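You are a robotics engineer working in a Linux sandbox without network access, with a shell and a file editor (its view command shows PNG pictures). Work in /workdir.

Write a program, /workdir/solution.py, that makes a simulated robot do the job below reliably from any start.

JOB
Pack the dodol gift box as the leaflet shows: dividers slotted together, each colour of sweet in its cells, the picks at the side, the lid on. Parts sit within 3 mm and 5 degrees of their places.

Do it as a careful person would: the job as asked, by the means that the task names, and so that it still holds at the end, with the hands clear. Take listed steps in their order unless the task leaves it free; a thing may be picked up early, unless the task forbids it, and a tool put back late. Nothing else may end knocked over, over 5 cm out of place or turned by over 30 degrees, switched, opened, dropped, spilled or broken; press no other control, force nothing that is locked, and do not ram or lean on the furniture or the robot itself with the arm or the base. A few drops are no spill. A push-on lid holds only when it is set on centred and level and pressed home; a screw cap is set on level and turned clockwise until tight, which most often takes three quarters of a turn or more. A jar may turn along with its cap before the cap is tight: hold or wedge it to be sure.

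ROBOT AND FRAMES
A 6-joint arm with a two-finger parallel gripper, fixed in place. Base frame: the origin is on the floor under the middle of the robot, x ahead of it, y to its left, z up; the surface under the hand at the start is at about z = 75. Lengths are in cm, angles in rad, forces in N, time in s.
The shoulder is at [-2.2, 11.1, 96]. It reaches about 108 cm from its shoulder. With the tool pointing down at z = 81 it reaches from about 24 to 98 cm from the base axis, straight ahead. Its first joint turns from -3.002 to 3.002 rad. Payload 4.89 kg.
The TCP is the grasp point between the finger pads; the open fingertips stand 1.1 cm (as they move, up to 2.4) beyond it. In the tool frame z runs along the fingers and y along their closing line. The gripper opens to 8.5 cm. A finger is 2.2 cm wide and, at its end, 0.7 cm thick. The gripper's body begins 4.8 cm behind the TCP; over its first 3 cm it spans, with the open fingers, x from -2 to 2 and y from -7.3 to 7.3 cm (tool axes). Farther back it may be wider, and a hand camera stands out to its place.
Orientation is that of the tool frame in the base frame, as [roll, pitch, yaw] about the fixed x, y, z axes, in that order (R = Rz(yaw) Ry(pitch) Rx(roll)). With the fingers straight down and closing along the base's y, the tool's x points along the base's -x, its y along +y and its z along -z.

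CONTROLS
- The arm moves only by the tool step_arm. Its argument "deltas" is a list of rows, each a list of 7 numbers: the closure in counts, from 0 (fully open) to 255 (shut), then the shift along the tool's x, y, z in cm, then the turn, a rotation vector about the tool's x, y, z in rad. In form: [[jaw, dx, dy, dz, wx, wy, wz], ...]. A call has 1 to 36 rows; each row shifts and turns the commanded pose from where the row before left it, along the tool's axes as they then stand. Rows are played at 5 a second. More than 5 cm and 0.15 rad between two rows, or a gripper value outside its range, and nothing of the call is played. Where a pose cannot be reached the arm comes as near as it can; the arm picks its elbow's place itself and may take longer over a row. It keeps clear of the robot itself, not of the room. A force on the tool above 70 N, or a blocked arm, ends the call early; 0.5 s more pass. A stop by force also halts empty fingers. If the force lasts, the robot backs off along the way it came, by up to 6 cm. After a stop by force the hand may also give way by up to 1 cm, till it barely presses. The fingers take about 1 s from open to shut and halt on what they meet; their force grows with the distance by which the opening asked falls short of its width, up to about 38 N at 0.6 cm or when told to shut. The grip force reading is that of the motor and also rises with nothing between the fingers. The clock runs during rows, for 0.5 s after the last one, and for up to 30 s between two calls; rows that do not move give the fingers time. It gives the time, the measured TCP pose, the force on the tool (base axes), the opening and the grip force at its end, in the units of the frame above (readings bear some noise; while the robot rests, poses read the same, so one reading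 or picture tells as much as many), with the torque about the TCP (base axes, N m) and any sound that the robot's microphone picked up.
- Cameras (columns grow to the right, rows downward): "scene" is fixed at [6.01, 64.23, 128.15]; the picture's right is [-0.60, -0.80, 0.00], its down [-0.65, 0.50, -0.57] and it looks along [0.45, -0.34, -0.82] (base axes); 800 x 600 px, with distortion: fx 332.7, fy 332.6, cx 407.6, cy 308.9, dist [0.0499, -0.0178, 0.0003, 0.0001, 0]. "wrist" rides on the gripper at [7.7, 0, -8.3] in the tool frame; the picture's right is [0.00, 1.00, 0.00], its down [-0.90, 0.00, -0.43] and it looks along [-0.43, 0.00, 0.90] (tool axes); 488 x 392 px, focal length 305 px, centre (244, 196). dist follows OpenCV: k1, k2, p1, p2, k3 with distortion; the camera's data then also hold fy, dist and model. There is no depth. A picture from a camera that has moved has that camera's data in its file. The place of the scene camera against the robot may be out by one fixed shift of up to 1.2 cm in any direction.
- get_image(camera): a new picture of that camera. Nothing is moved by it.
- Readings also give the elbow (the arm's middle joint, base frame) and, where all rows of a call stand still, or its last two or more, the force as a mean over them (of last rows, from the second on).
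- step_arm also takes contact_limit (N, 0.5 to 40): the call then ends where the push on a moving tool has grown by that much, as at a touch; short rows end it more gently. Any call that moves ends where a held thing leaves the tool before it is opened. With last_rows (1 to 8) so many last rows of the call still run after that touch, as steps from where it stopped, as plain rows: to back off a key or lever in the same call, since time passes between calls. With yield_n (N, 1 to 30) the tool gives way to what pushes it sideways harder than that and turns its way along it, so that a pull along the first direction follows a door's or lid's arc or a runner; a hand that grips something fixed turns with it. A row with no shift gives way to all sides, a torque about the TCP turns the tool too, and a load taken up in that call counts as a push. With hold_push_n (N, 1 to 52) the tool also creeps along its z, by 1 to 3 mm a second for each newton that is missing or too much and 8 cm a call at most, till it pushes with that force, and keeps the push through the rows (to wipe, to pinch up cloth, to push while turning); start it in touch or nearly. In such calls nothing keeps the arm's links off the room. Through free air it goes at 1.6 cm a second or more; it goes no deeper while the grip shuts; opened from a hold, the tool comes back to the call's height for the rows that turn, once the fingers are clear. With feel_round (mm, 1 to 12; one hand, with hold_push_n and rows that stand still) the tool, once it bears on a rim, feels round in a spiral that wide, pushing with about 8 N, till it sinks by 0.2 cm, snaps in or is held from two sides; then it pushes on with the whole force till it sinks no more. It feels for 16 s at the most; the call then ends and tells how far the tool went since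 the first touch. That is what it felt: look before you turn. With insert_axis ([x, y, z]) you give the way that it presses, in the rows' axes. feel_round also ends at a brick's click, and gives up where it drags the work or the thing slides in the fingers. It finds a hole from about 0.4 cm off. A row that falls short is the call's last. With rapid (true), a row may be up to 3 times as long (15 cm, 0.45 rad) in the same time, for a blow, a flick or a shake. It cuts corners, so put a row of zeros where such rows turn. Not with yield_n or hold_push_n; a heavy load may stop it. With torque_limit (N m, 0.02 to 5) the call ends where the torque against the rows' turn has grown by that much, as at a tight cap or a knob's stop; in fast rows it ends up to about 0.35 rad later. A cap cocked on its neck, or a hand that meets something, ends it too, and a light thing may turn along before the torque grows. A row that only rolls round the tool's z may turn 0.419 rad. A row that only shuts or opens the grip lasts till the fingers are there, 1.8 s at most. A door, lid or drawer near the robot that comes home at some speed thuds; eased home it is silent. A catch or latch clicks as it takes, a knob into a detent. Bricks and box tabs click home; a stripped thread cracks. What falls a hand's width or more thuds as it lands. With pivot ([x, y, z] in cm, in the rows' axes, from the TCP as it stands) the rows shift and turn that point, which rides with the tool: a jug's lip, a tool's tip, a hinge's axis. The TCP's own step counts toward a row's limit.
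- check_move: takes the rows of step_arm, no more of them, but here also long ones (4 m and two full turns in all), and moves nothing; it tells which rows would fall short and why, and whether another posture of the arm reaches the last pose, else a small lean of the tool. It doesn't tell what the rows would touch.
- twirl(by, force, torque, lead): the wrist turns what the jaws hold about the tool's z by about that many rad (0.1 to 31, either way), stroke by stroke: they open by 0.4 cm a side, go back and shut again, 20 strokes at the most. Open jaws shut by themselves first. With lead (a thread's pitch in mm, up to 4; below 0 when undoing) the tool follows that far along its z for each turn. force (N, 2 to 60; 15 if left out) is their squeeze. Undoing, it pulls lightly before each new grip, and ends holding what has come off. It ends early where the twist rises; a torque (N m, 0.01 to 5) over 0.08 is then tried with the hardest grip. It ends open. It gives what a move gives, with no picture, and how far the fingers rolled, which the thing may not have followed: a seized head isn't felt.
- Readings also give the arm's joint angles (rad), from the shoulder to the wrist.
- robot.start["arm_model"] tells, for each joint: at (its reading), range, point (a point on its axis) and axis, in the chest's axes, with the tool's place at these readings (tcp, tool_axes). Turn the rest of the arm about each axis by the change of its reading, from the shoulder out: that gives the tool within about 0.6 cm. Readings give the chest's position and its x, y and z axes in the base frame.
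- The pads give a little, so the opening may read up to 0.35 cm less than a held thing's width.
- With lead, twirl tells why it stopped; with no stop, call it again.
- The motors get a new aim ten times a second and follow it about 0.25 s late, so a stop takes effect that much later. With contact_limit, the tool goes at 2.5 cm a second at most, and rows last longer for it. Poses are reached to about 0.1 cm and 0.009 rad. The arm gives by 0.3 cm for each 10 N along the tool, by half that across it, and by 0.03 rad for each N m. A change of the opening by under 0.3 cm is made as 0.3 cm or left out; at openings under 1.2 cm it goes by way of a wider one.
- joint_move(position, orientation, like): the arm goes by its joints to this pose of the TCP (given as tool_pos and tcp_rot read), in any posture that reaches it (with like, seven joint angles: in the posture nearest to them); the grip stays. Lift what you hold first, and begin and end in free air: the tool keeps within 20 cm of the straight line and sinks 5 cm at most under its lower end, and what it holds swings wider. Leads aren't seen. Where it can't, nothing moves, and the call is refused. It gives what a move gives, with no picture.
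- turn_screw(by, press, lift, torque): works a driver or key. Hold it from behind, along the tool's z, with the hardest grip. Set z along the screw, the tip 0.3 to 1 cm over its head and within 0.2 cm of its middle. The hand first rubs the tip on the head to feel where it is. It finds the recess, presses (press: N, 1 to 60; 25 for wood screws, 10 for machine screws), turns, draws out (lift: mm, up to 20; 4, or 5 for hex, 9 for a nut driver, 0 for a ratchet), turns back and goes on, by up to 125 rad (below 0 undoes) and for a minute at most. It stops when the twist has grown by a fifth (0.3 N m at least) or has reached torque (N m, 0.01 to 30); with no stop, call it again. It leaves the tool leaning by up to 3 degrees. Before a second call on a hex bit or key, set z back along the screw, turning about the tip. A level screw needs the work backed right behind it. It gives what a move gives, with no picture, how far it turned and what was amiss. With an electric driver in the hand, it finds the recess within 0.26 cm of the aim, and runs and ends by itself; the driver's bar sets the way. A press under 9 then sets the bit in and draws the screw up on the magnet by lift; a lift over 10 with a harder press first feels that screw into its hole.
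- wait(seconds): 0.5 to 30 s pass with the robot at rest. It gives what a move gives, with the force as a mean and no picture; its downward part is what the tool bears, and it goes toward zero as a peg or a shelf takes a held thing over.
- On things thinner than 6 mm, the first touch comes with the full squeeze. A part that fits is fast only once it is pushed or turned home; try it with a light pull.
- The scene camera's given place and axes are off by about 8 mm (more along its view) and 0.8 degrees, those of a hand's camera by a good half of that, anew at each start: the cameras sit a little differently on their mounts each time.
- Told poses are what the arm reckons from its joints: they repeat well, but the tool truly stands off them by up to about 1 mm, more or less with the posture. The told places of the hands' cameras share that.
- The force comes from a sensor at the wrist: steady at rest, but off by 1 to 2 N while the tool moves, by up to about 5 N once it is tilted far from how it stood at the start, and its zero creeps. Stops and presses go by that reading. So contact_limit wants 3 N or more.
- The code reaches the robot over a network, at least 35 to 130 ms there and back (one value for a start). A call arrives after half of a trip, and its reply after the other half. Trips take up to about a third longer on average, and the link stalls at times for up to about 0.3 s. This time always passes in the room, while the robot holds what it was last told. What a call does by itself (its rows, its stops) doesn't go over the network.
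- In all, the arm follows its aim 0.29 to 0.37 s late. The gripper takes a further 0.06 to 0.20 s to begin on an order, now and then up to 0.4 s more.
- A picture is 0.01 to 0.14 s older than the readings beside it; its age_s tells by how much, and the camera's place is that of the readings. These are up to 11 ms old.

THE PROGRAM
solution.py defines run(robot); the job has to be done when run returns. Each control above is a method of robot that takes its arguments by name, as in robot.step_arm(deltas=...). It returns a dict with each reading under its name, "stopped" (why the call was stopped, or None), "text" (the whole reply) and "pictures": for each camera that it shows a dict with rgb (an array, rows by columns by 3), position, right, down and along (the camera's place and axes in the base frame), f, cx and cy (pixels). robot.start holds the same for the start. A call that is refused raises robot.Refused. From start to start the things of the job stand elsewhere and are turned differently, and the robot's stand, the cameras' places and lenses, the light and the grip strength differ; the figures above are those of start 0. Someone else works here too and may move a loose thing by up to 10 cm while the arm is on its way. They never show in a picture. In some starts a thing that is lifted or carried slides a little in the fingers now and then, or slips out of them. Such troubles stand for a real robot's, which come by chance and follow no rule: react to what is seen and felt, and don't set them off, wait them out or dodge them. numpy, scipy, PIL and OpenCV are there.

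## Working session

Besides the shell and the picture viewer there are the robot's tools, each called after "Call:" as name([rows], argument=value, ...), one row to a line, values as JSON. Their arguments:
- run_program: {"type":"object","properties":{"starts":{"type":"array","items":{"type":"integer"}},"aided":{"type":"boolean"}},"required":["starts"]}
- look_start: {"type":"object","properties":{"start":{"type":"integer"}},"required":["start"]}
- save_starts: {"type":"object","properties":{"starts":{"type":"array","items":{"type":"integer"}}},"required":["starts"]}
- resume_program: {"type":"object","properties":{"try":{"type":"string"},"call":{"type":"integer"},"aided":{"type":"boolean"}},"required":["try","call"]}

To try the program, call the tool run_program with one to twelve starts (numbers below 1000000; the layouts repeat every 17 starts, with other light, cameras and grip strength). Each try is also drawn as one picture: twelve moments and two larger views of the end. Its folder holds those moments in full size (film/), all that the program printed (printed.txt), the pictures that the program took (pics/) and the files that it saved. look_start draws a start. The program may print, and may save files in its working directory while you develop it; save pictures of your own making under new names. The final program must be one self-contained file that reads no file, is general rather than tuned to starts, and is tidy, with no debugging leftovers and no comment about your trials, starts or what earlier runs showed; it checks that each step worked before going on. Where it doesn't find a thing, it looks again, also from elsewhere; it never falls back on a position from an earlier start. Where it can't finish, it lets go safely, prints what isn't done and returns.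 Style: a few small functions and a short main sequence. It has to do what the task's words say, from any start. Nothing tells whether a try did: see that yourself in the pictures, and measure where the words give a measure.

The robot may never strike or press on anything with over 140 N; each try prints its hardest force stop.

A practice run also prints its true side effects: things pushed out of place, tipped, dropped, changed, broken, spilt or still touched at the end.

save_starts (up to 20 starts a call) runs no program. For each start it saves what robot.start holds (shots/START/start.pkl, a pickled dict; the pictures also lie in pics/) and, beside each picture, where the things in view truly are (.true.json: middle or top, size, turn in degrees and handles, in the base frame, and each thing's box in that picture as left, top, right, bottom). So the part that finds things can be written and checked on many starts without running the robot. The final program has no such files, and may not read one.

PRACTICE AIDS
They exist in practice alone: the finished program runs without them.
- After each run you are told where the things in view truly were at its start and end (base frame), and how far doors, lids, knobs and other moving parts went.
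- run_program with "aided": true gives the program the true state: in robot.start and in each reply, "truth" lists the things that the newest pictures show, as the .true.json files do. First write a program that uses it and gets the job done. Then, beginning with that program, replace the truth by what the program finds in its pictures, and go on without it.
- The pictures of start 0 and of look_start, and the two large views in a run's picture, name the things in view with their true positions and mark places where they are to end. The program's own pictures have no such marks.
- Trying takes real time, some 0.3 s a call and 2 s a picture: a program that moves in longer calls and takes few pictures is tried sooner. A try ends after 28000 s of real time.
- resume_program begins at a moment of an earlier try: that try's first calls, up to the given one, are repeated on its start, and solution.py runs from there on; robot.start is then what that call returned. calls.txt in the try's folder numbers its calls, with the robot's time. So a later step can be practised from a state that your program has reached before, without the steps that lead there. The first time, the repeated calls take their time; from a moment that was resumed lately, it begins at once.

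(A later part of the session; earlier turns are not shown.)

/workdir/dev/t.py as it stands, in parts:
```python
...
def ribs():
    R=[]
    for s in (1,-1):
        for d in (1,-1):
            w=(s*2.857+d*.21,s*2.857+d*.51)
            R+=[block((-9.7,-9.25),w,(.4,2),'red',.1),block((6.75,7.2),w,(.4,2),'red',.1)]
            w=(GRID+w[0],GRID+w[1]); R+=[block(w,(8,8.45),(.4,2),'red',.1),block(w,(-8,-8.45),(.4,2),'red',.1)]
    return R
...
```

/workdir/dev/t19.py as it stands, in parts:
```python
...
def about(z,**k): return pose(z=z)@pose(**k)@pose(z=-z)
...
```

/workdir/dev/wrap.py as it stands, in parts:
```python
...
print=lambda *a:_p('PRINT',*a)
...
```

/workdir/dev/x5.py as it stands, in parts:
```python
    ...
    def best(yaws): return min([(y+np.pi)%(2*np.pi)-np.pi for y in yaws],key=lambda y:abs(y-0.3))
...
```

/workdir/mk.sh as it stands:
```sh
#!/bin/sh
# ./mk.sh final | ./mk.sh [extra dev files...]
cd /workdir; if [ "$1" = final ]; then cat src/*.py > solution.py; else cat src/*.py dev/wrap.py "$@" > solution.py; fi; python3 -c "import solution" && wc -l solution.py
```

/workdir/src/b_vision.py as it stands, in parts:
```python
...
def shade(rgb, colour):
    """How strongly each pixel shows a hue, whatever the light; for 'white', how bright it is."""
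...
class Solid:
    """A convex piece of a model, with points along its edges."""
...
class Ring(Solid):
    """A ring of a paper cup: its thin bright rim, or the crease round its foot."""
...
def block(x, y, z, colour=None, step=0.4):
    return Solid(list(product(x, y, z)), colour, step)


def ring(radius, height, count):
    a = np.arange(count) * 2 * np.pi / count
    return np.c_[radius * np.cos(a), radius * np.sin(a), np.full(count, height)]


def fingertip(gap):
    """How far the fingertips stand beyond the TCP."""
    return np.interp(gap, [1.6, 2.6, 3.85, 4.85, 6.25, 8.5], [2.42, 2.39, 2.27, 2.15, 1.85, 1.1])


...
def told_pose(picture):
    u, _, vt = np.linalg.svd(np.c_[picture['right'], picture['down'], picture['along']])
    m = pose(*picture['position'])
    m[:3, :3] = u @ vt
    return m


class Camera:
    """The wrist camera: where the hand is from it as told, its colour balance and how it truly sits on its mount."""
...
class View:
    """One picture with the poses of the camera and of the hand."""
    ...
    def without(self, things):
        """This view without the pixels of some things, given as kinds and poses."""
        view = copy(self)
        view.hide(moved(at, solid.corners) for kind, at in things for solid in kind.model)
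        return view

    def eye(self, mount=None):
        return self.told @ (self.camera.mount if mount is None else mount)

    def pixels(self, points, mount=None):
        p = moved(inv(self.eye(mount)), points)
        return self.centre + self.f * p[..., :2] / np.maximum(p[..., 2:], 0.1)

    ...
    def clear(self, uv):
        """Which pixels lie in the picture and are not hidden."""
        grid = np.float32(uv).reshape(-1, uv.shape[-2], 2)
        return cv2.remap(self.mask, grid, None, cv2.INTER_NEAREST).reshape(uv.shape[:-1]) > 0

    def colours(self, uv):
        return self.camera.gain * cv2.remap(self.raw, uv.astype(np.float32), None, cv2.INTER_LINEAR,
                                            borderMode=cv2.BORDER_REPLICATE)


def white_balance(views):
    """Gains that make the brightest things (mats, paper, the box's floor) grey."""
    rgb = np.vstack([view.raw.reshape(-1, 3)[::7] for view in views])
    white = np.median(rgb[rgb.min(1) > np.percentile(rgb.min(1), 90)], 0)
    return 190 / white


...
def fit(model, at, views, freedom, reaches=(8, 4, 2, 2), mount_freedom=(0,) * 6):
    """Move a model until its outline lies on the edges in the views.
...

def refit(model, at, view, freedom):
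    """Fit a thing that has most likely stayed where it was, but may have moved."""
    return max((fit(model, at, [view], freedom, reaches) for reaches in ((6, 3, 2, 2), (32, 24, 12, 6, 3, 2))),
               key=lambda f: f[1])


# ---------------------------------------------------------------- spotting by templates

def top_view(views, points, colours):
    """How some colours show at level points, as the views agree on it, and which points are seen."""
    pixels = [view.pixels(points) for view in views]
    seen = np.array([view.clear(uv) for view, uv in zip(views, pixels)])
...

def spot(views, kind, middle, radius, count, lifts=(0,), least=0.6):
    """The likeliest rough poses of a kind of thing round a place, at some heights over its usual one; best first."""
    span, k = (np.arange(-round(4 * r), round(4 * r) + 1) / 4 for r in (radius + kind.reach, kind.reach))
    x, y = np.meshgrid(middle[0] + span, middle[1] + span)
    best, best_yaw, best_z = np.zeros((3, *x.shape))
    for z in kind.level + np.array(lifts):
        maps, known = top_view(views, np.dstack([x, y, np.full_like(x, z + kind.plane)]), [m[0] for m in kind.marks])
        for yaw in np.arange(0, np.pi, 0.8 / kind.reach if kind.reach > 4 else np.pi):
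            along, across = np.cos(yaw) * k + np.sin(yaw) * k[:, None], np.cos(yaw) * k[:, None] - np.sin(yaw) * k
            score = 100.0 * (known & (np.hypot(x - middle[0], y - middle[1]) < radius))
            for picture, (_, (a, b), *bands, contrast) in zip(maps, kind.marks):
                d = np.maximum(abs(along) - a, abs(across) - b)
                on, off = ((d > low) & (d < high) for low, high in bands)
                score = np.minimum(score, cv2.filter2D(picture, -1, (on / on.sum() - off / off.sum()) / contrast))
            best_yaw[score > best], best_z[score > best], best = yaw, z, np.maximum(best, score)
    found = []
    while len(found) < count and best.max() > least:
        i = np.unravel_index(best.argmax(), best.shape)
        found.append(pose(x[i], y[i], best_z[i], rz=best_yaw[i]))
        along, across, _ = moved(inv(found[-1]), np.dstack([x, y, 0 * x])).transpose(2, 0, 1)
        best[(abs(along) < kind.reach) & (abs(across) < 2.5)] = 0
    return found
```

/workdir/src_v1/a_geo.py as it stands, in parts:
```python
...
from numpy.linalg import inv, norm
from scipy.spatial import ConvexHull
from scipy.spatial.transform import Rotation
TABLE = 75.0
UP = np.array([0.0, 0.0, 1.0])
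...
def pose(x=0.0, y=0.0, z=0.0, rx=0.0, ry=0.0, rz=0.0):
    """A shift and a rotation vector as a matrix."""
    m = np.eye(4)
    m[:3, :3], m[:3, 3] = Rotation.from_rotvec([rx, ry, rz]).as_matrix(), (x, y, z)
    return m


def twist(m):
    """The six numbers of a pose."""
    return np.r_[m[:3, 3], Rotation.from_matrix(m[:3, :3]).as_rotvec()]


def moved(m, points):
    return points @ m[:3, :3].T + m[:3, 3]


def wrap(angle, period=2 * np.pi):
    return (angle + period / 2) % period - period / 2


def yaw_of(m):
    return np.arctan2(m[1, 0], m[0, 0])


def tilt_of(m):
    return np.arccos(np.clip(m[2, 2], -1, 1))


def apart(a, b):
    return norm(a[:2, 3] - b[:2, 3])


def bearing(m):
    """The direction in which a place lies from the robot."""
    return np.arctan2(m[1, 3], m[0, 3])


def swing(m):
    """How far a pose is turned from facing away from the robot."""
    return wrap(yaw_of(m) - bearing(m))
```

View /workdir/v.png

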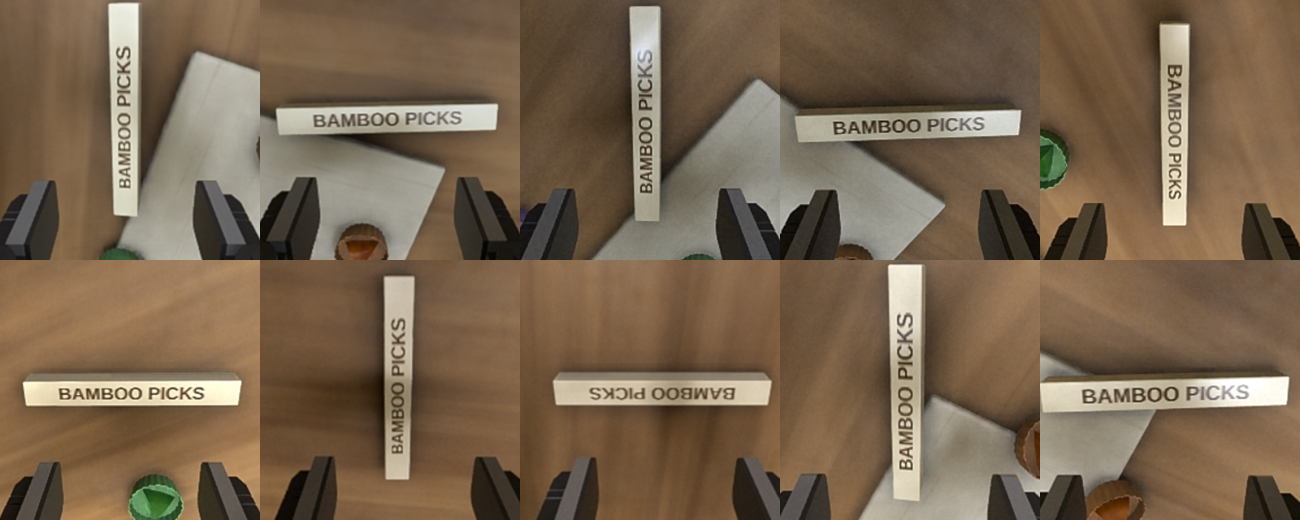

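```bash
cd /workdir && python3 - <<'EOF'
p='src/a_geo.py'; s=open(p).read()
s=s.replace("from scipy.spatial import ConvexHull","from scipy.spatial import ConvexHull, KDTree")
s=s.replace('''def wrap(angle''','''def about(height, **turn):
    """A turn about a point at some height."""
    return pose(z=height) @ pose(**turn) @ pose(z=-height)


def raised(m, height):
    return pose(z=height) @ m


def wrap(angle''')
s+='''

def facing_out(m):
    """A level pose on the table, at the place of another, that faces away from the robot."""
    return pose(m[0, 3], m[1, 3], TABLE, rz=bearing(m))

'''
s=s.replace("return wrap(yaw_of(m) - bearing(m))\n\n\n\ndef","return wrap(yaw_of(m) - bearing(m))\n\n\ndef")
open(p,'w').write(s)
p='src/b_vision.py'; s=open(p).read()
s=s.replace('''def refit(model, at, view, freedom):''','''def refit(model, at, views, freedom):''').replace("fit(model, at, [view], freedom, reaches) for","fit(model, at, views, freedom, reaches) for")
s=s.replace('''def spot(views, kind, middle, radius, count, lifts=(0,), least=0.6):
    """The likeliest rough poses of a kind of thing round a place, at some heights over its usual one; best first."""
''','''def spot(views, kind, middle, count, anyhow=False):
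    """The likeliest rough poses of a kind of thing round a place, best first: far round as it usually lies, or near by anyhow."""
    radius, lifts, marks, least = (NEAR, np.arange(-1.5, 4, 0.75), kind.marks[:1], 0.3) if anyhow else (36, [0], kind.marks, 0.6)
''').replace("[m[0] for m in kind.marks]","[m[0] for m in marks]").replace("in zip(maps, kind.marks)","in zip(maps, marks)")
s=s.replace('''# ---------------------------------------------------------------- spotting by templates
''','''# ---------------------------------------------------------------- spotting by templates

NEAR = 10       # the radius of a close search

''')
open(p,'w').write(s)
EOF
cat > src/c_things.py <<'EOF'

# ---------------------------------------------------------------- the things

@dataclass(eq=False)
class Kind:
    """A kind of thing: its shape, and how it is spotted and measured."""
    name: str
    model: list
    half: tuple         # its half length and half width
    reach: float        # the radius of its template
    level: float        # the usual height of its foot
    plane: float        # the height of its marks over its foot
    marks: list         # (colour, half sizes, band of distances that shows it, band that doesn't, contrast)
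    freedom: tuple      # how far a rough pose may be off
    guesses: list       # how it may stand to a rough pose
    tumbles: list = ()  # how it may lie after a fall
    sure: float = 0.55  # the share of its outline that has to be confirmed
    body: list = None   # its whole shape, where the model is only a part

    def distance(self, at, point):
        """How far a point lies beside such a thing."""
        return norm(np.maximum(abs(moved(inv(at), point)[:2]) - self.half, 0))

    def points(self, at):
        """Points along the edges of such a thing."""
        return moved(at, np.vstack([solid.points for solid in self.body or self.model]))


def frame(x, y, width, z):
    """Four red bars round a rectangle of half sizes x and y."""
    return [bar for s in (1, -1) for bar in (block((s * x, s * (x - width)), (-y, y), z, 'red'),
                                             block((-x, x), (s * y, s * (y - width)), z, 'red'))]


def leaning(height, *rings):
    """Turns that lean a thing all round; a ring gives the angle and the number of directions."""
    return [about(height, rx=rx, ry=ry) for angle, count in rings for rx, ry, _ in ring(angle, 0, count)]


def sweet_kind(colour):
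    pyramid = np.vstack([ring(1.42, 0.86, 3), ring(-0.81, 0.86, 3), ring(0.86, 1.9, 3), ring(0, 2.86, 1)])
    cup = np.vstack([ring(1.65, 0, 24), ring(1.885, 1.63, 24)])
    model = [Solid(pyramid, colour, 0.2), Ring(1.9, 1.63, 'rim'), Ring(1.62, 0, 'crease'), Solid(cup, 'cup', 0.3)]
    guesses = [m @ pose(rz=k * np.pi / 6) for m in leaning(1.5, (0, 1), (0.4, 6)) for k in range(4)]
    tumbles = [m @ pose(rz=k * np.pi / 3) for m in leaning(1.2, (0.9, 7), (1.45, 9)) for k in range(2)]
    return Kind(colour + ' sweet', model, (1.9, 1.9), 3, TABLE + 0.6, 1.5, [(colour, (0, 0), (-1, 0.9), (1.9, 2.6), 0.35)],
                (0.4, 0.4, 0.4, 0.15, 0.15, 0.3), guesses, tumbles + leaning(1.2, (2, 8), (2.5, 8), (np.pi, 1)), 0.47)


def divider_kind(slots, bar):
    teeth = [block(x, (-0.15, 0.15), slots, 'gold', 0.2) for x in ((-8.35, -3.06), (-2.64, 2.64), (3.06, 8.35))]
    tumbles = [about(1.2, ry=pitch) @ about(1.1, rx=k * np.pi / 4) for pitch in (-0.2, 0, 0.2) for k in range(8)]
    return Kind('divider', [block((-8.35, 8.35), (-0.15, 0.15), bar, 'gold', 0.2), *teeth], (8.35, 0.15), 9.5, TABLE + 0.8, 1.6,
                [('gold', (8.2, 0.15), (-1, 0), (1.4, 2.0), 0.3)], (0.8, 0.5, 0.4, 0.1, 0.03, 0.05),
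                [pose(x) for x in (-1.5, 0, 1.5)], tumbles, 0.58)


BOX = Kind('box', [*frame(9.95, 8.7, 0.25, (0, 4)), block((7.2, 7.45), (-8.45, 8.45), (0.4, 2.4), 'red'),
                   block((-9.7, 9.7), (-8.45, 8.45), (0, 0.4), 'floor')], (9.95, 8.7), 13, TABLE, 4,
           [('red', (9.95, 8.7), (-0.4, 0.05), (-7, -4.5), 0.4)], (1, 1, 0, 0, 0, 0.1), [np.eye(4), pose(rz=np.pi)])
LID = Kind('lid', [*frame(10.34, 9.09, 1.45, (1.79, 1.95)), *frame(10.34, 9.09, 0.25, (0, 1.95)),
                   block((-10.34, 10.34), (-0.6, 0.6), (1.95, 2.03), 'gold')], (10.34, 9.09), 13, TABLE + 0.8, 2,
           [('red', (10.35, 9.1), (-1.3, -0.2), (-4, -2.5), 0.5), ('gold', (9.5, 0.3), (-1, 0), (2, 3), 0.4)],
           (0.6, 0.6, 0.5, 0.05, 0.05, 0.05), [np.eye(4)], [pose(rz=np.pi / 2), *leaning(2, (0.15, 6))])
PACKET = Kind('packet of picks', [block((-6.5, 6.5), (-0.8, 0.8), (1.59, 1.6), 'white', 0.2)], (6.5, 0.8), 8, TABLE + 0.4, 1.6,
              [('white', (6.5, 0.8), (-0.35, -0.05), (0.2, 0.7), 0.15), ('white', (3.8, 0.3), (0.2, 0.45), (-1, 0), 0.1)],
              (0.5, 0.5, 0.5, 0.03, 0.06, 0.05), [pose(x, y) for x in (-2, 0, 2) for y in (-1.1, 0, 1.1)],
              [about(1.6, rx=rx, ry=ry) for rx in (-0.5, 0, 0.5) for ry in (-0.25, 0, 0.25)], 0.65,
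              [block((-6.5, 6.5), (-0.8, 0.8), (0, 1.6))])
SLOTS_UP, SLOTS_DOWN = divider_kind((1, 2), (0, 1)), divider_kind((0, 1), (1, 2))
SWEETS = {colour: sweet_kind(colour) for colour in ('brown', 'green', 'purple')}


def measure(kind, rough, views, reach=8):
    """The best fit from a rough pose, and the share of the outline that confirms it."""
    tries = [fit(kind.model, rough @ guess, views, kind.freedom, (reach, reach / 2, 3)) for guess in kind.guesses]
    return fit(kind.model, max(tries, key=lambda t: t[1])[0], views, kind.freedom, (3, 2, 2))


def measure_anyhow(kind, rough, views):
    """The same for a thing that may lie in any way; in doubt it is taken to stand."""
    tries = [fit(kind.model, rough @ guess, views, kind.freedom, (14, 8, 4)) for guess in (*kind.guesses, *kind.tumbles)]
    starts = [at for at, _ in sorted(tries, key=lambda t: -t[1])[:4]]
    if kind.name == 'divider':
        starts.append(starts[0] @ about(1, rx=np.pi))
    tries = [fit(kind.model, at, views, kind.freedom, (6, 3, 2, 2)) for at in starts]
    return max(tries, key=lambda t: t[1] + 0.06 * (abs(t[0][2, 2]) > 0.9))


def by_label(at, views):
    """The packet's pose with its printed face as the top, whichever face lies up."""
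    def print_on(face):
        line = moved(face, np.linspace((-3.5, 0, 1.6), (3.5, 0, 1.6), 70))
        view = max(views, key=lambda v: moved(inv(face), v.eye()[:3, 3])[2])
        if moved(inv(face), view.eye()[:3, 3])[2] < 5:
            return 0.06 + 0.01 * face[2, 2]     # a face that can't be seen
        bright = shade(view.colours(view.pixels(line)[None]), 'white')[0]
        return np.median(abs(bright[3:] - bright[:-3]))

    return max((at @ about(0.8, rx=k * np.pi / 2) for k in range(4)), key=print_on)

EOF
cat > src/d_arm.py <<'EOF'

# ---------------------------------------------------------------- the arm

FLIP = pose(ry=np.pi)       # from the hand's frame to the tool's, and back
OPEN = 8.5


class Mishap(Exception):
    """A step went wrong and has to be begun again."""


def path(start, goal, step, turn=0.045):
    """Hand poses up to a goal. While the hand turns it draws in, clear of the leaflet."""
    first, last = (np.r_[m[:3, 3], twist(pose(rz=-yaw_of(m)) @ m)[3:], bearing(m) + swing(m)] for m in (start, goal))
    way = last - first
    count = int(max(norm(way[:3]) / step, norm(way[3:]) / turn)) + 1
    bow = max(abs(way[6]) - 0.6, 0) * np.interp(max(first[0], last[0]), (50, 65), (0, 5))
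    for t in np.arange(1, count + 1) / count:
        x, y, z, *lean, yaw = first + t * way
        yield pose(x - bow * np.sin(np.pi * t), y, z, rz=yaw) @ pose(0, 0, 0, *lean)


class Arm:
    """Moves the hand to poses in the base frame and takes pictures."""

    def __init__(self, robot):
        self.robot, self.opening = robot, OPEN
        self.read(robot.start)
        self.camera = Camera(inv(told_pose(robot.start['pictures']['wrist'])) @ self.hand)

    def read(self, reply):
        tool = pose(*reply['tool_pos'])
        tool[:3, :3] = Rotation.from_euler('xyz', reply['tcp_rot']).as_matrix()
        self.hand, self.gap = tool @ FLIP, reply['finger_gap']
        self.holding = reply['grasp_force'] > 3 and self.gap > self.opening + 0.12

    def rows(self, poses):
        tools = [m @ FLIP for m in (self.hand, *poses)]
        return [[round(30 * (OPEN - self.opening)), *twist(inv(a) @ b).tolist()] for a, b in zip(tools, tools[1:])]

    def play(self, poses, **options):
        """Go through the poses; tells whether nothing stopped the hand."""
        poses = list(poses)
        for k in range(0, len(poses), 36):
            try:
                reply = self.robot.step_arm(deltas=self.rows(poses[k:k + 36]), **options)
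            except self.robot.Refused:
                return False
            self.read(reply)
            if reply['stopped']:
                return False
        return True

    def reaches(self, goal):
        rows = self.rows(path(self.hand, goal, 8, 0.2))
        return len(rows) <= 36 and 'every row is in reach' in self.robot.check_move(deltas=rows)['text']

    def first_in_reach(self, poses):
        for m in poses:
            if self.reaches(m):
                return m
        raise Mishap('it is out of reach')

    def go(self, goal):
        """Move through free air, gently if something is held."""
        if not self.play([*path(self.hand, goal, *((0.9, 0.045) if self.holding else (3, 0.09))), goal, goal]):
            raise Mishap('a move was stopped')

    def feel(self, goal, force=4.0):
        """Go slowly and stop at a touch; returns how far short of the goal the hand is."""
        self.play(path(self.hand, goal, 0.3, 0.025), contact_limit=force)
        return norm(goal[:3, 3] - self.hand[:3, 3])

    def settle(self, goal, off):
        """Come to a pose exactly. The joints stick in tiny moves, so it is neared from all sides in turn."""
        for k in range(8):
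            aside = goal @ pose(0.25 * np.cos(2.4 * k), 0.25 * np.sin(2.4 * k), 0.1, rz=0.02 * (-1) ** k)
            if not self.play([*path(self.hand, aside, 0.9), aside, goal, goal]):
                raise Mishap('a move was stopped')
            if off(self.hand) < 1:
                break

    def grip(self, opening):
        if opening != self.opening:
            self.opening = opening
            self.play([self.hand])

    def let_go(self, opening):
        """Open the fingers and draw them back."""
        self.grip(opening)
        self.play(path(self.hand, raised(self.hand @ pose(z=3), 0.01), 1))
        self.play(path(self.hand, raised(self.hand, 5), 3))

    def look(self):
        view = View(self.robot.get_image(camera='wrist')['pictures']['wrist'], self.gap, self.camera)
        self.hand = view.hand
        return view

EOF
cat > src/e_plan.py <<'EOF'

# ---------------------------------------------------------------- the leaflet

@dataclass
class Pinch:
    """A way to take a thing that can't be taken as usual."""
    frames: list        # places on it where the fingers can close along y and come in along -z
    width: float        # its width between the fingers
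    half: float         # half the height of what they touch
    ranges: tuple       # of pitch, roll, shift along x and y, depth and opening
    cost: float = 0.0


@dataclass
class Hold:
    """How a kind of thing is held and set in."""
    openings: tuple     # to approach, to hold and to let go
    width: float        # its width between the fingers
    tips: float         # the height of the fingertips over its foot
    back: float         # the hand is so far off its middle, to show its near end to the camera
    turns: int          # the number of turns in which it looks the same
    slide: tuple        # how far it may have slid in the fingers
    play: tuple         # how exactly it is lined up, along and across it
    drop: float         # it is let go so far over its seat
    pinches: tuple = ()


@dataclass(eq=False)
class Step:
    kind: Kind
    hold: Hold
    place: np.ndarray               # in the frame of the box, whose x points to the side channel
    fingers: np.ndarray = None      # how the fingers stand to it, if not square

    def grips(self):
        """The hand's two poses in the thing's frame."""
        hold, stand = self.hold, np.eye(4) if self.fingers is None else self.fingers
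        return [stand @ pose(rz=turn) @ pose(-hold.back, 0, hold.tips + fingertip(hold.width)) for turn in (0, np.pi)]

    def alike(self, at):
        """The poses in which the thing looks the same."""
        return [at @ pose(rz=2 * np.pi * k / self.hold.turns) for k in range(self.hold.turns)]


def along_bar(reach, height, quarters):
    """Places along a bar, from some of its four sides, with the hand either way round."""
    return [pose(x, 0, height, rx=k * np.pi / 2) @ pose(rz=turn)
            for x in range(-reach, reach + 1) for k in quarters for turn in (0, np.pi)]


FACES = Pinch(along_bar(6, 1, (0, 2)), 0.3, 1, ((-0.3, 0.3), (-0.75, 0.75), (0, 0), (0, 0), (0.6, 1.2), (1.3, 3.8)))
EDGES = Pinch(along_bar(6, 1, (1, 3)), 2, 0.15, ((-0.2, 0.2), (0, 0), (0, 0), (-0.3, 0.3), (0.4, 0.8), (2.4, 3.4)), 2)
SIDES = Pinch(along_bar(4, 0.8, range(4)), 1.6, 0.8, ((-0.3, 0.3), (-0.4, 0.4), (0, 0), (-0.3, 0.3), (0.3, 1), (2, 3.2)))
CUP = Pinch([pose(z=0.8, rz=k * np.pi / 24) for k in range(48)], 3.6, 0.8,
            ((-np.pi, np.pi), (-0.3, 0.3), (-0.6, 0.6), (-0.5, 0.5), (0.2, 1.2), (3.9, 5.2)))

BY_FACES = Hold((2, 0, 1.3), 0.3, 0.85, 0.8, 2, (0.3, 0.05, 0, 0, 0, 0.005), (0.05, 0.04), 0, (FACES, EDGES))
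BY_CUP = Hold((4.7, 3.3, 3.95), 3.8, 0.85, 0, 3, (0.3, 0.1, 0.3, 0.05, 0.15, 0.1), (0.06, 0.07), 1.3, (CUP,))
BY_SIDES = Hold((3.5, 1.25, 2.15), 1.6, 1.0, 0, 2, (0.3, 0.1, 0.1, 0, 0.02, 0.01), (0.08, 0.08), 2.75, (SIDES,))
BY_TAB = Hold((2.8, 0, 2.8), 0.6, 2.6, 1.2, 2, (0.3, 0.1, 0.2, 0.01, 0.02, 0.01), (0.06, 0.07), 0)
GRID, PITCH, FLOOR, RIM = -1.25, 5.715, 0.4, 4.0
CELLS = {'brown': ((-1, 1), (0, 0), (1, -1)), 'green': ((0, 1), (1, 0), (-1, -1)), 'purple': ((1, 1), (-1, 0), (0, -1))}


def sweet_step(colour, i, j):
    """The fingers stand where the cell has no high wall; in a corner they stand aslant."""
    fingers = pose(rz=np.pi / 2) if i >= 0 else pose(rz=-j * np.pi / 4) @ pose(0.45 * abs(j))
    return Step(SWEETS[colour], BY_CUP, pose(GRID + i * PITCH, j * PITCH, FLOOR), fingers)


STEPS = [*(Step(SLOTS_UP, BY_FACES, pose(GRID, s * PITCH / 2, FLOOR)) for s in (1, -1)),
         *(Step(SLOTS_DOWN, BY_FACES, pose(GRID + s * PITCH / 2, 0, FLOOR, rz=np.pi / 2)) for s in (1, -1)),
         *(sweet_step(colour, i, j) for colour, cells in CELLS.items() for i, j in cells),
         Step(PACKET, BY_SIDES, pose(8.575, 0, FLOOR, rz=np.pi / 2)),
         Step(LID, BY_TAB, pose(0, 0, 2.35))]

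EOF
rm src/f_job.py
cat > src/f_bench.py <<'EOF'

# ---------------------------------------------------------------- finding things

LOOKOUTS = ((34, 52, 0), (34, 18, 0), (34, -16, 0), (60, -16, 0.15), (60, 18, 0.15), (58, 50, 0.2))
COUNTS = {LID: 1, SLOTS_UP: 5, PACKET: 3, **{kind: 4 for kind in SWEETS.values()}}     # places worth keeping
LEANS = (0, 0.15, 0.3, 0.45, 0.6)


@dataclass(eq=False)
class Sighting:
    kind: Kind
    at: np.ndarray
    sure: float = 0.0
    fresh: bool = False     # the thing has just left the fingers here


def distinct(kind, fits, least):
    """The fits that are sure enough and aren't another one over again; the surest first."""
    kept = []
    for at, sure in sorted(fits, key=lambda f: -f[1]):
        if sure > least and all(KDTree(kind.points(other.at)).query(kind.points(at))[0].mean() > 0.9 for other in kept):
            kept.append(Sighting(kind, at, sure))
    return kept


def sightings(kind, views, count):
    """Where things of a kind seem to be, each from a single view."""
    fits = [measure(kind, rough, [view], 5) for view in views
            for rough in spot([view], kind, view.eye()[:2, 3] + 18 * view.hand[:2, 0], count)]
    return distinct(kind, fits, 0.15)[:count]


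def box_in(views):
    """The box, which is not to be mistaken for its lid."""
    lids = [lid.at for lid in sightings(LID, views, 1) if lid.sure > 0.7]
    for box in sightings(BOX, views, 3):
        if box.sure > 0.25 and all(apart(box.at, lid) > 9 for lid in lids):
            return box.at
    raise Mishap('the box is not to be seen')


class Bench:
    """What is known of the table."""

    def __init__(self, arm):
        self.arm, self.box, self.loose, self.packed = arm, None, [], []
        self.held = None                    # the pose of the thing in the hand
        self.bumps = np.zeros((0, 3))       # where the fingertips have met something
        self.random = np.random.default_rng()
        self.surveys = 0

    def survey(self, kinds):
        """Look the whole table over, each time from other places."""
        arm, views = self.arm, []
        arm.grip(OPEN)
        shift, turn = ((0, 0), (6, 0.3), (3, -0.3))[self.surveys % 3]
        self.surveys += 1
        for x, y, lean in LOOKOUTS:
            arm.go(pose(x + shift, y, TABLE + 37, rz=turn) @ pose(ry=-lean))
            views.append(arm.look())
        if self.box is None:
            arm.camera.gain = white_balance(views)
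            self.calibrate(box_in(views))
        views = [view.without(self.contents()) for view in views]
        for kind in kinds:
            self.loose = [e for e in self.loose if e.kind.name != kind.name]
            self.loose += sightings(kind, views, COUNTS.get(kind, COUNTS[SLOTS_UP]))

    def calibrate(self, rough):
        """Learn how the camera sits on the hand, from four views of the box."""
        arm, views = self.arm, []
        for yaw, height, ahead in ((0, 19, 0), (-1.4, 17, 1), (1.4, 17, 1), (0.5, 24, 3)):
            arm.go(pose(*rough[:2, 3], TABLE + height, rz=yaw) @ pose(ahead))
            views.append(arm.look())
        box, _ = measure(BOX, rough, views[:1], 30)
        box, sure = fit(BOX.model, box, views, (2, 2, 0, 0, 0, 0.1), (25, 20, 12, 8, 4, 2, 2), (0.6,) * 3 + (0.015,) * 3)
        if sure < 0.6:
            arm.camera.mount = np.eye(4)
            raise Mishap('the box could not be measured')
        self.box = box

    def track_box(self, views):
        """Measure the box anew, since it is light and gets nudged; tells whether it is still about there."""
        box, sure = refit(BOX.model, self.box, views, (0.5, 0.5, 0, 0, 0, 0.03))
        if sure > 0.35:
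            self.box = box
        return sure > 0.35

    def find_box(self):
        """Look from high up where the box has been moved to."""
        arm = self.arm
        arm.go(raised(arm.hand, 10))
        arm.go(raised(facing_out(self.box), 30) @ pose(-6))
        box = box_in([arm.look()])
        self.box = min((box, box @ pose(rz=np.pi)), key=lambda m: abs(wrap(yaw_of(m) - yaw_of(self.box))))

    def contents(self, but=None):
        return [(step.kind, self.box @ step.place) for step in self.packed if step is not but]

    def obstacles(self):
        """Points on the edges of everything that is known."""
        things = [(BOX, self.box), *self.contents(), *((e.kind, e.at) for e in self.loose if e.sure > e.kind.sure)]
        return np.vstack([self.bumps, *(kind.points(at) for kind, at in things)])

    def in_box(self, at):
        return BOX.distance(self.box, at[:3, 3]) < 0.5

    def expect(self, kind, at):
        """Note where a thing has left the fingers."""
        self.held = None
        self.loose.append(Sighting(kind, at, fresh=True))

    def look_round(self, place, height):
        """Three views of a place; they also bring its neighbours up to date."""
        arm, views = self.arm, []
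        arm.grip(OPEN)
        for turn in np.array([0.8, 0, -0.8]) * (1 if swing(arm.hand) > 0 else -1):
            arm.go(arm.first_in_reach(facing_out(place) @ pose(ry=-lean) @ pose(rz=turn) @ pose(-2, 0, height) for lean in LEANS))
            views.append(arm.look())
        for e in self.loose:
            if apart(e.at, place) < NEAR and e.sure > e.kind.sure:
                at, e.sure = refit(e.kind.model, e.at, views, e.kind.freedom)
                e.at = at if e.sure > e.kind.sure else e.at
        return views

    def examine(self, lead, kind):
        """Search closely round a sighting; gives the things of its kind that are there, however they lie."""
        views = self.look_round(lead.at, 10.5 + 0.8 * kind.reach)
        if kind is not LID:
            if apart(lead.at, self.box) < 16 and not self.track_box(views) and self.in_box(lead.at):
                self.find_box()
            views = [view.without(self.contents()) for view in views]
        fits = [measure_anyhow(kind, rough, views) for rough in spot(views, kind, lead.at[:2, 3], 2 + 2 * (kind is not LID), True)]
        found = distinct(kind, [fit(kind.model, lead.at, views, kind.freedom, (8, 4, 2, 2)), *fits], kind.sure)
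        self.loose = [e for e in self.loose if e.kind.name != kind.name or apart(e.at, lead.at) > NEAR - 2
                      and all(apart(e.at, f.at) > 2 for f in found)] + found
        return found, views

    def find(self, kind):
        """The thing of a kind to go on with: one in the box or just let go, else the nearest; gives its pose and the views."""
        for again in (False, True):
            leads = [e for e in self.loose if e.kind.name == kind.name]
            for lead in sorted(leads, key=lambda e: (not e.fresh, e.sure < kind.sure, e.kind is not kind, e.at[0, 3])):
                found, views = self.examine(lead, kind) if lead in self.loose else ([], None)
                if kind.name == 'divider' and not again:    # those that stand the other way up are for other steps
                    found = [e for e in found if tilt_of(e.at) < 2.6 or self.in_box(e.at)]
                if found:
                    thing = min(found, key=lambda e: (not self.in_box(e.at), apart(e.at, lead.at)))
                    self.loose.remove(thing)
                    return by_label(thing.at, views) if kind is PACKET else thing.at, views
            if not again:
                self.survey([kind])
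                self.loose.append(Sighting(kind, self.box))
        raise Mishap(f'no {kind.name} was found')

    def error(self, step, at):
        """How far a thing is off its place, with 3 mm or 5 degrees counting as 1."""
        middle = pose(z=1)
        off = min((twist(inv(self.box @ step.place @ middle) @ m @ middle) for m in step.alike(at)), key=lambda t: norm(t[3:]))
        if step.kind is LID:    # it hides the box, but can't be down on it without being centred
            off[:2] /= 4
        return max(norm(off[:2]) / 0.3, abs(off[2]) / 0.4, abs(off[5]) / 0.087, norm(off[3:5]) / 0.12)

    def audit(self):
        """See that nothing in the box has been disturbed; what has is to be done again."""
        views = self.look_round(self.box, 18)
        if not self.track_box(views):
            self.find_box()
            views = self.look_round(self.box, 18)
            self.track_box(views)
        for step in self.packed[:]:
            own = [view.without(self.contents(step)) for view in views]
            at, sure = fit(step.kind.model, self.box @ step.place, own, step.kind.freedom, (6, 3, 2, 2))
            if sure < 0.35 or self.error(step, at) > 0.9:
                self.packed.remove(step)
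                self.expect(step.kind, self.box @ step.place)

EOF
cat > src/g_take.py <<'EOF'

# ---------------------------------------------------------------- choosing a grip

CARRY = 5.5     # the height at which things are carried
# The hand's parts: from x, to x, height over the fingertips, thickness outside the opening, and how that grows upward.
PARTS = np.array([(-1.1, 1.1, 0, 0.62, 0), (-0.75, 0.75, 0.62, 1.28, 0.06), (-0.9, 0.9, 3.9, 3.1, 0.55),
                  (-2.2, 2.2, 7, 3, 0), (-4.5, 4.5, 10, 3.5, 0), (-10.5, 0, 8.5, 3, 0)]).T[..., None]


@dataclass
class Grip:
    hand: np.ndarray        # the hand's pose in the thing's frame
    held: np.ndarray        # the thing's pose in the hand, once the fingers have closed
    opening: float
    width: float
    pinch: Pinch = None     # none for the usual grip, in which it can be set into its place


def clearance(hand, opening, width, points):
    """How far some points stay off a hand that comes in with an opening and closes to a width."""
    x, y, z = moved(inv(hand), points).T
    x0, x1, foot, thick, growth = PARTS
    out, up = abs(y) - opening / 2, z + fingertip(width) - foot
    sideways = np.maximum(np.maximum(width / 2 - abs(y), abs(y) - 7.4), out - thick - growth * up)
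    return np.maximum(np.maximum(x0 - x, x - x1), np.maximum(sideways, -up)).min(initial=9)


def lowest(hand, opening):
    """The height of the hand's lowest point; all but the fingertips count as a little lower than they are."""
    x0, x1, foot, thick, _ = PARTS
    x, y, z = hand[2, :3]
    corners = np.minimum(x0 * x, x1 * x) - (opening / 2 + thick) * abs(y) + (foot - fingertip(opening)) * z
    return hand[2, 3] + (corners - 0.9 * (foot > 1)).min()


def wrist_reach(hand):
    return norm(moved(hand, 28 * UP)[:2] - (6, 0))


def awkward(hand):
    """The cost of a hand pose that leans, above all toward the leaflet, or is turned far round."""
    outward = max(moved(hand, 28 * UP)[0] - 70, 0) * max(hand[0, 2] - 0.2, 0)
    return tilt_of(hand) ** 2 + 0.15 * swing(hand) ** 2 + 10 * max(abs(swing(hand)) - 2.7, 0) + outward


def righting(held):
    """The lean of the hand that brings a held thing as near upright as can be, and the thing's tilt that remains."""
    side = held[:2, 2] / (norm(held[:2, 2]) + 1e-9)
    angle = min(tilt_of(held), 1.08 - 0.1 * abs(side[1]) - 0.6 * max(side[0], 0))
    return pose(rx=angle * side[1], ry=-angle * side[0]), tilt_of(held) - angle


def usual_grips(bench, step, at, points):
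    """The grips in which a thing can be set straight into its place, the handiest first."""
    ways, hold = [], step.hold
    for turned, stand in product(step.alike(np.eye(4)), step.grips()):
        hand = at @ turned @ stand
        room = clearance(hand, hold.openings[0], hold.width, points)
        if room > 0.1 and tilt_of(hand) < 0.6:
            cost = awkward(hand) + awkward(bench.box @ step.place @ stand) + max(1 - room, 0)
            ways.append((cost, Grip(turned @ stand, inv(stand), hold.openings[0], hold.width)))
    return [grip for _, grip in sorted(ways, key=lambda way: way[0])]


def best_pinch(bench, kind, pinch, at, points, reach):
    """Search at random, then more finely, for the grip that has most room and rights the thing best."""
    own = kind.points(at)
    floor = min(own[:, 2].min(), TABLE + 0.8) - 0.45

    def judge(k, values):
        pitch, roll, x, y, depth, opening = values
        far_edge = pinch.frames[k] @ pose(ry=pitch) @ pose(z=-pinch.half)
        square = pose(x, 0, pinch.half * (1 + abs(np.cos(pitch))) - depth + fingertip(pinch.width))
        grip = Grip(far_edge @ pose(y=y, rx=roll) @ square, inv(far_edge @ square), opening, pinch.width, pinch)
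        hand = at @ grip.hand
        if tilt_of(hand) > 1.05:
            return 99, k, values, grip
        room = min(clearance(hand, opening, pinch.width, points), lowest(hand, opening) - floor)
        tight = np.array([room, clearance(hand, opening, opening, own)])
        cost = (np.maximum(0.45 - tight, 0) ** 2 @ (16, 10) + 2 * (pinch.ranges[4][1] - depth) ** 2 + roll ** 2 + x ** 2
                + 0.03 * far_edge[0, 3] ** 2 + awkward(hand) + 1.5 * righting(grip.held)[1] + pinch.cost)
        return cost + 3 * max(wrist_reach(hand) - reach, 0), k, values, grip

    low, high = np.array(pinch.ranges).T
    tries = [judge(bench.random.integers(len(pinch.frames)), bench.random.uniform(low, high)) for _ in range(6000)]
    for spread in (0.15, 0.08, 0.04):
        tries = sorted(tries, key=lambda t: t[0])[:30]
        tries += [judge(k, np.clip(bench.random.normal(values, spread * np.minimum(high - low, 1.5)), low, high))
                  for _, k, values, _ in tries for _ in range(20)]
    return min(tries, key=lambda t: t[0])[::3]


def choose_grip(bench, step, at):
    """The usual grip if there is room and reach for it, else the best other one."""
    arm, points = bench.arm, bench.obstacles()
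    points = points[norm(points - at[:3, 3], axis=1) < 22]
    for grip in usual_grips(bench, step, at, points):
        if arm.reaches(at @ grip.hand):
            return grip
    reach = 91
    for _ in range(6 * bool(step.hold.pinches)):
        cost, grip = min((best_pinch(bench, step.kind, pinch, at, points, reach) for pinch in step.hold.pinches),
                         key=lambda way: way[0])
        if cost < 25 and arm.reaches(at @ grip.hand):
            return grip
        reach = min(reach, wrist_reach(at @ grip.hand)) - 2
    raise Mishap(f'the {step.kind.name} can not be reached')


# ---------------------------------------------------------------- picking

def in_hand(bench, step, view):
    """Measure how the thing sits in the fingers."""
    if not bench.arm.holding:
        raise Mishap(f'the {step.kind.name} is not in the fingers')
    at, sure = refit(step.kind.model, view.hand @ bench.held, [view], step.hold.slide)
    if sure < 0.25:
        raise Mishap(f'the {step.kind.name} is not to be seen in the fingers')
    bench.held = inv(view.hand) @ at


def reach_in(bench, hand):
    """Bring the fingers in along their axis, well centred, up to a touch."""
    arm, near = bench.arm, hand @ pose(z=3)
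    arm.go(hand @ pose(z=5))
    if arm.feel(near) < 0.5 and clearance(hand, arm.opening, arm.opening, bench.obstacles()) < 0.35:
        arm.settle(near, lambda m: norm((inv(near) @ m)[:2, 3]) / 0.05)
    if arm.feel(hand) > 0.45:
        tips = [(0, side * (arm.gap / 2 + 0.3), -fingertip(arm.gap)) for side in (1, -1)]
        bench.bumps = np.vstack([bench.bumps, moved(arm.hand, np.array(tips))])
        raise Mishap('the fingers met something')


def pick(bench, step, at, views, grip):
    """Take a thing and lift it."""
    arm, kind = bench.arm, step.kind
    arm.opening = grip.opening
    arm.go(at @ grip.hand @ pose(z=8))
    if not grip.pinch:
        view = arm.look()
        at, _ = fit(kind.model, at, [*views, view], kind.freedom, (4, 2, 2))
        if fit(kind.model, at, [view], (0.05,) * 2 + (0,) * 4, (3,))[1] < 0.3:
            raise Mishap(f'the {kind.name} is no longer there')
    reach_in(bench, at @ grip.hand)
    arm.grip(max(grip.width - 0.5, 0) if grip.pinch else step.hold.openings[1])
    if not arm.holding or abs(arm.gap - grip.width) > 0.4:
        raise Mishap(f'the fingers missed the {kind.name}')
    bench.held = inv(arm.hand) @ at @ grip.hand @ grip.held
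    lift(bench, kind, CARRY + 3 * bool(grip.pinch))
    if not grip.pinch:
        in_hand(bench, step, arm.look())


def lift(bench, kind, height):
    """Raise the held thing until all of it is at a height over the table."""
    arm = bench.arm
    arm.go(raised(arm.hand, max(TABLE + height - kind.points(arm.hand @ bench.held)[:, 2].min(), 0)))

EOF
cat > src/h_put.py <<'EOF'

# ---------------------------------------------------------------- putting a thing aside

def lay(bench, kind, hands, opening):
    """Lower the held thing toward the first of some hand poses that is in reach, till it touches, and let go."""
    arm = bench.arm
    hand = arm.first_in_reach(hands)
    arm.go(raised(hand, CARRY + 3))
    arm.go(raised(hand, 3))
    arm.feel(hand)
    arm.go(raised(arm.hand, 0.6 * abs(hand[2, 1])))     # room for the lower finger to open
    bench.expect(kind, arm.hand @ bench.held)
    arm.let_go(opening)


def stand_aside(bench, kind):
    """Put the held thing on the free part of the table, as upright as the hand can hold it."""
    lean, _ = righting(bench.held)
    own, others = kind.points(lean @ bench.held), KDTree(bench.obstacles()[:, :2])
    shape, nearest = np.vstack([own[::5], moved(lean, np.outer((5, 10, 15), UP))]), max(bench.box[0, 3] - 28, 36)
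    spots = [facing_out(pose(nearest + x, bench.box[1, 3] + y)) @ pose(z=-own[:, 2].min() - 0.2, rz=turn)
             for x in (0, 4, 8) for y in range(-12, 25, 6) for turn in (0, np.pi / 2, -np.pi / 2)]
    spots.sort(key=lambda m: awkward(m) - min(others.query(moved(m, shape)[:, :2])[0].min(), 9))
    lay(bench, kind, (m @ lean for m in spots[:20]), bench.arm.gap + 1)


def lay_on_corner(bench, kind):
    """Lay a divider that is held by its edges across a corner of the box, where a finger can get under it."""
    ways = []
    for x, y, face in product((1, -1), repeat=3):
        inward = bench.box @ pose(6.05 * x, 4.8 * y, RIM, rz=np.arctan2(-y, -x))
        at = inward @ pose(ry=np.pi / 2) @ pose(z=-1, rz=face * np.pi / 2)
        later = min(awkward(inward @ pose(ry=0.85) @ pose(rz=turn)) for turn in (np.pi / 2, -np.pi / 2))
        ways.append((awkward(at @ inv(bench.held)) + later + bench.random.uniform(0, 0.4), at @ inv(bench.held)))
    lay(bench, kind, [hand for _, hand in sorted(ways, key=lambda way: way[0]) if tilt_of(hand) < 1], 2.8)


# ---------------------------------------------------------------- setting a thing into its place

def over(bench, step, height, turn=np.eye(4)):
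    """The hand's pose that has the held thing over its place, with its foot at a height over the table."""
    return raised(bench.box @ step.place @ turn, height - step.place[2, 3]) @ inv(bench.held)


def sight(bench, step):
    """Measure the held thing and the box under it in one picture; tells whether the box is there."""
    view = bench.arm.look()
    in_hand(bench, step, view)
    return bench.track_box([view.without([(step.kind, view.hand @ bench.held)])])


def rock_down(bench, step, top):
    """Sink slowly, swaying and rocking, so that the leading edge of the foot dips into the gaps and draws them in line."""
    poses, phase = [], bench.random.uniform(0, 2 * np.pi)
    for k, z in enumerate(np.arange(top, 1, -0.0125)):
        angle, strength = phase + k * np.pi / 8, min(k / 8, 1)
        roll = strength * np.interp(z, (1, 1.3, 1.9), (0, 0.12, 0.18)) * np.cos(angle)
        poses.append(over(bench, step, z, pose(0.12 * np.sin(k * np.pi / 11), 0.2 * strength * np.sin(angle), rx=-roll)))
    bench.arm.play(poses, contact_limit=11)


def slot_in(bench, step):
    """Take a divider past the rim aslant, turn it square between the walls and work it down between its ribs."""
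    arm, aslant, top = bench.arm, pose(rz=0.27), 2.3 if step.kind is SLOTS_UP else 2.7
    arm.go(over(bench, step, RIM + 0.8, aslant))
    if arm.feel(over(bench, step, 3, aslant)) > 0.5:
        return False
    arm.feel(over(bench, step, 3))
    sight(bench, step)
    arm.feel(over(bench, step, top))
    rock_down(bench, step, top)
    return arm.holding and arm.feel(over(bench, step, FLOOR - 0.2), 6) < 0.75


def lower_in(bench, step):
    """Line a thing up exactly, just over the rim, and take it straight down."""
    arm, hold = bench.arm, step.hold

    def off(hand):
        x, y, z, _, _, turn = abs(twist(inv(over(bench, step, RIM + 0.5) @ bench.held) @ hand @ bench.held))
        return max(x / hold.play[0], (y + turn * step.kind.half[0]) / hold.play[1], z / 0.3)

    for _ in range(3):
        arm.settle(over(bench, step, RIM + 0.5), off)
        sight(bench, step)
        if off(arm.hand) < 1.3:
            break
    down = arm.feel(over(bench, step, step.place[2, 3] + hold.drop)) < 0.6
    if down and step.kind is LID:
        arm.feel(raised(arm.hand, -1), 10)
    return down


def place(bench, step):
    """Set the held thing into its place and let go."""
    arm = bench.arm
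    for _ in range(3):
        arm.go(over(bench, step, CARRY))
        if not sight(bench, step):
            bench.find_box()
        elif (slot_in if step.hold is BY_FACES else lower_in)(bench, step):
            bench.expect(step.kind, bench.box @ step.place)
            return arm.let_go(step.hold.openings[2])
        elif arm.holding:
            lift(bench, step.kind, CARRY)
        else:
            break
    raise Mishap(f'the {step.kind.name} did not go in')


def slide_sweet(bench, step, at, goal):
    """Shift and turn a sweet that stands in a cell, holding it lightly by its peak."""
    arm, points = bench.arm, bench.obstacles()
    goal = min(step.alike(goal), key=lambda m: abs(wrap(yaw_of(m) - yaw_of(at))))
    grips = [m @ pose(0.17, 0, 2.1 + fingertip(1), rz=turn) for m in step.alike(np.eye(4)) for turn in (np.pi / 2, -np.pi / 2)]
    grip = min(grips, key=lambda g: sum(awkward(m @ g) - 8 * min(clearance(m @ g, 2, 1, points), 0.2) for m in (at, goal)))
    arm.opening = 2
    arm.go(at @ grip @ pose(z=8))
    reach_in(bench, at @ grip)
    arm.grip(0.7)
    arm.feel(goal @ grip, 12)
    bench.expect(step.kind, goal)
    arm.let_go(1.8)

EOF
cat > src/i_job.py <<'EOF'

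# ---------------------------------------------------------------- the job

def cell_under(bench, at):
    """The step in whose cell a sweet stands upright, if any."""
    for step in STEPS:
        seat = bench.box @ step.place
        if step.hold is BY_CUP and norm(at[:3, 3] - seat[:3, 3]) < 1.4 and at[2, 3] < seat[2, 3] + 0.4 and tilt_of(at) < 0.15:
            return step


def advance(bench, step):
    """Look at the thing of a step and do what brings it nearer to its place; once it is seen there, it counts as packed."""
    kind = step.kind
    at, views = bench.find(kind)
    for other in STEPS:
        if other.kind is kind and other not in bench.packed and bench.error(other, at) < 0.8:
            bench.bumps = bench.bumps[:0]
            return bench.packed.append(other)
    cell = cell_under(bench, at) if step.hold is BY_CUP else None
    if cell and (cell.kind is kind or apart(at, bench.box @ cell.place) > 0.2):
        return slide_sweet(bench, step, at, bench.box @ cell.place)
    bench.expect(kind, at)
    grip = choose_grip(bench, step, at)
    pick(bench, step, at, views, grip)
    bench.loose = [e for e in bench.loose if e.at is not at]
    if grip.pinch is EDGES:
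        lay_on_corner(bench, kind)
    elif grip.pinch or min(norm(twist(bench.held @ stand)[3:]) for stand in step.grips()) > 0.14:
        stand_aside(bench, kind)
    else:
        place(bench, step)


def recover(bench, step):
    """After a mishap: put down what is still held, or note where it has fallen, and get the hand clear."""
    arm = bench.arm
    if bench.held is not None and arm.holding:
        try:
            lift(bench, step.kind, CARRY + 3)
            return stand_aside(bench, step.kind)
        except Mishap as mishap:
            print(f'While putting it aside: {mishap}.')
    if bench.held is not None:
        bench.expect(step.kind, arm.hand @ bench.held)
    arm.let_go(min(max(arm.opening, arm.gap + 0.3 * arm.holding, 1.3), OPEN))


def pack(bench, step):
    """Work on a step till it is done; tells whether that came about."""
    for _ in range(14):
        try:
            if bench.box is None:
                bench.survey(COUNTS)
            advance(bench, step)
        except Mishap as mishap:
            print(f'Trying again: {mishap}.')
            recover(bench, step)
        if step in bench.packed:
            return True
    return False


def run(robot):
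    bench = Bench(Arm(robot))
    for step in STEPS:
        if step.kind in (PACKET, LID):
            bench.audit()
        if not all(pack(bench, due) for due in STEPS[:STEPS.index(step) + 1] if due not in bench.packed):
            print('Not done:', ', '.join(due.kind.name for due in STEPS if due not in bench.packed))
            break
    bench.arm.play(path(bench.arm.hand, pose(40, 15, TABLE + 30), 3))
EOF
./mk.sh final
```

```text
1167 solution.py
```

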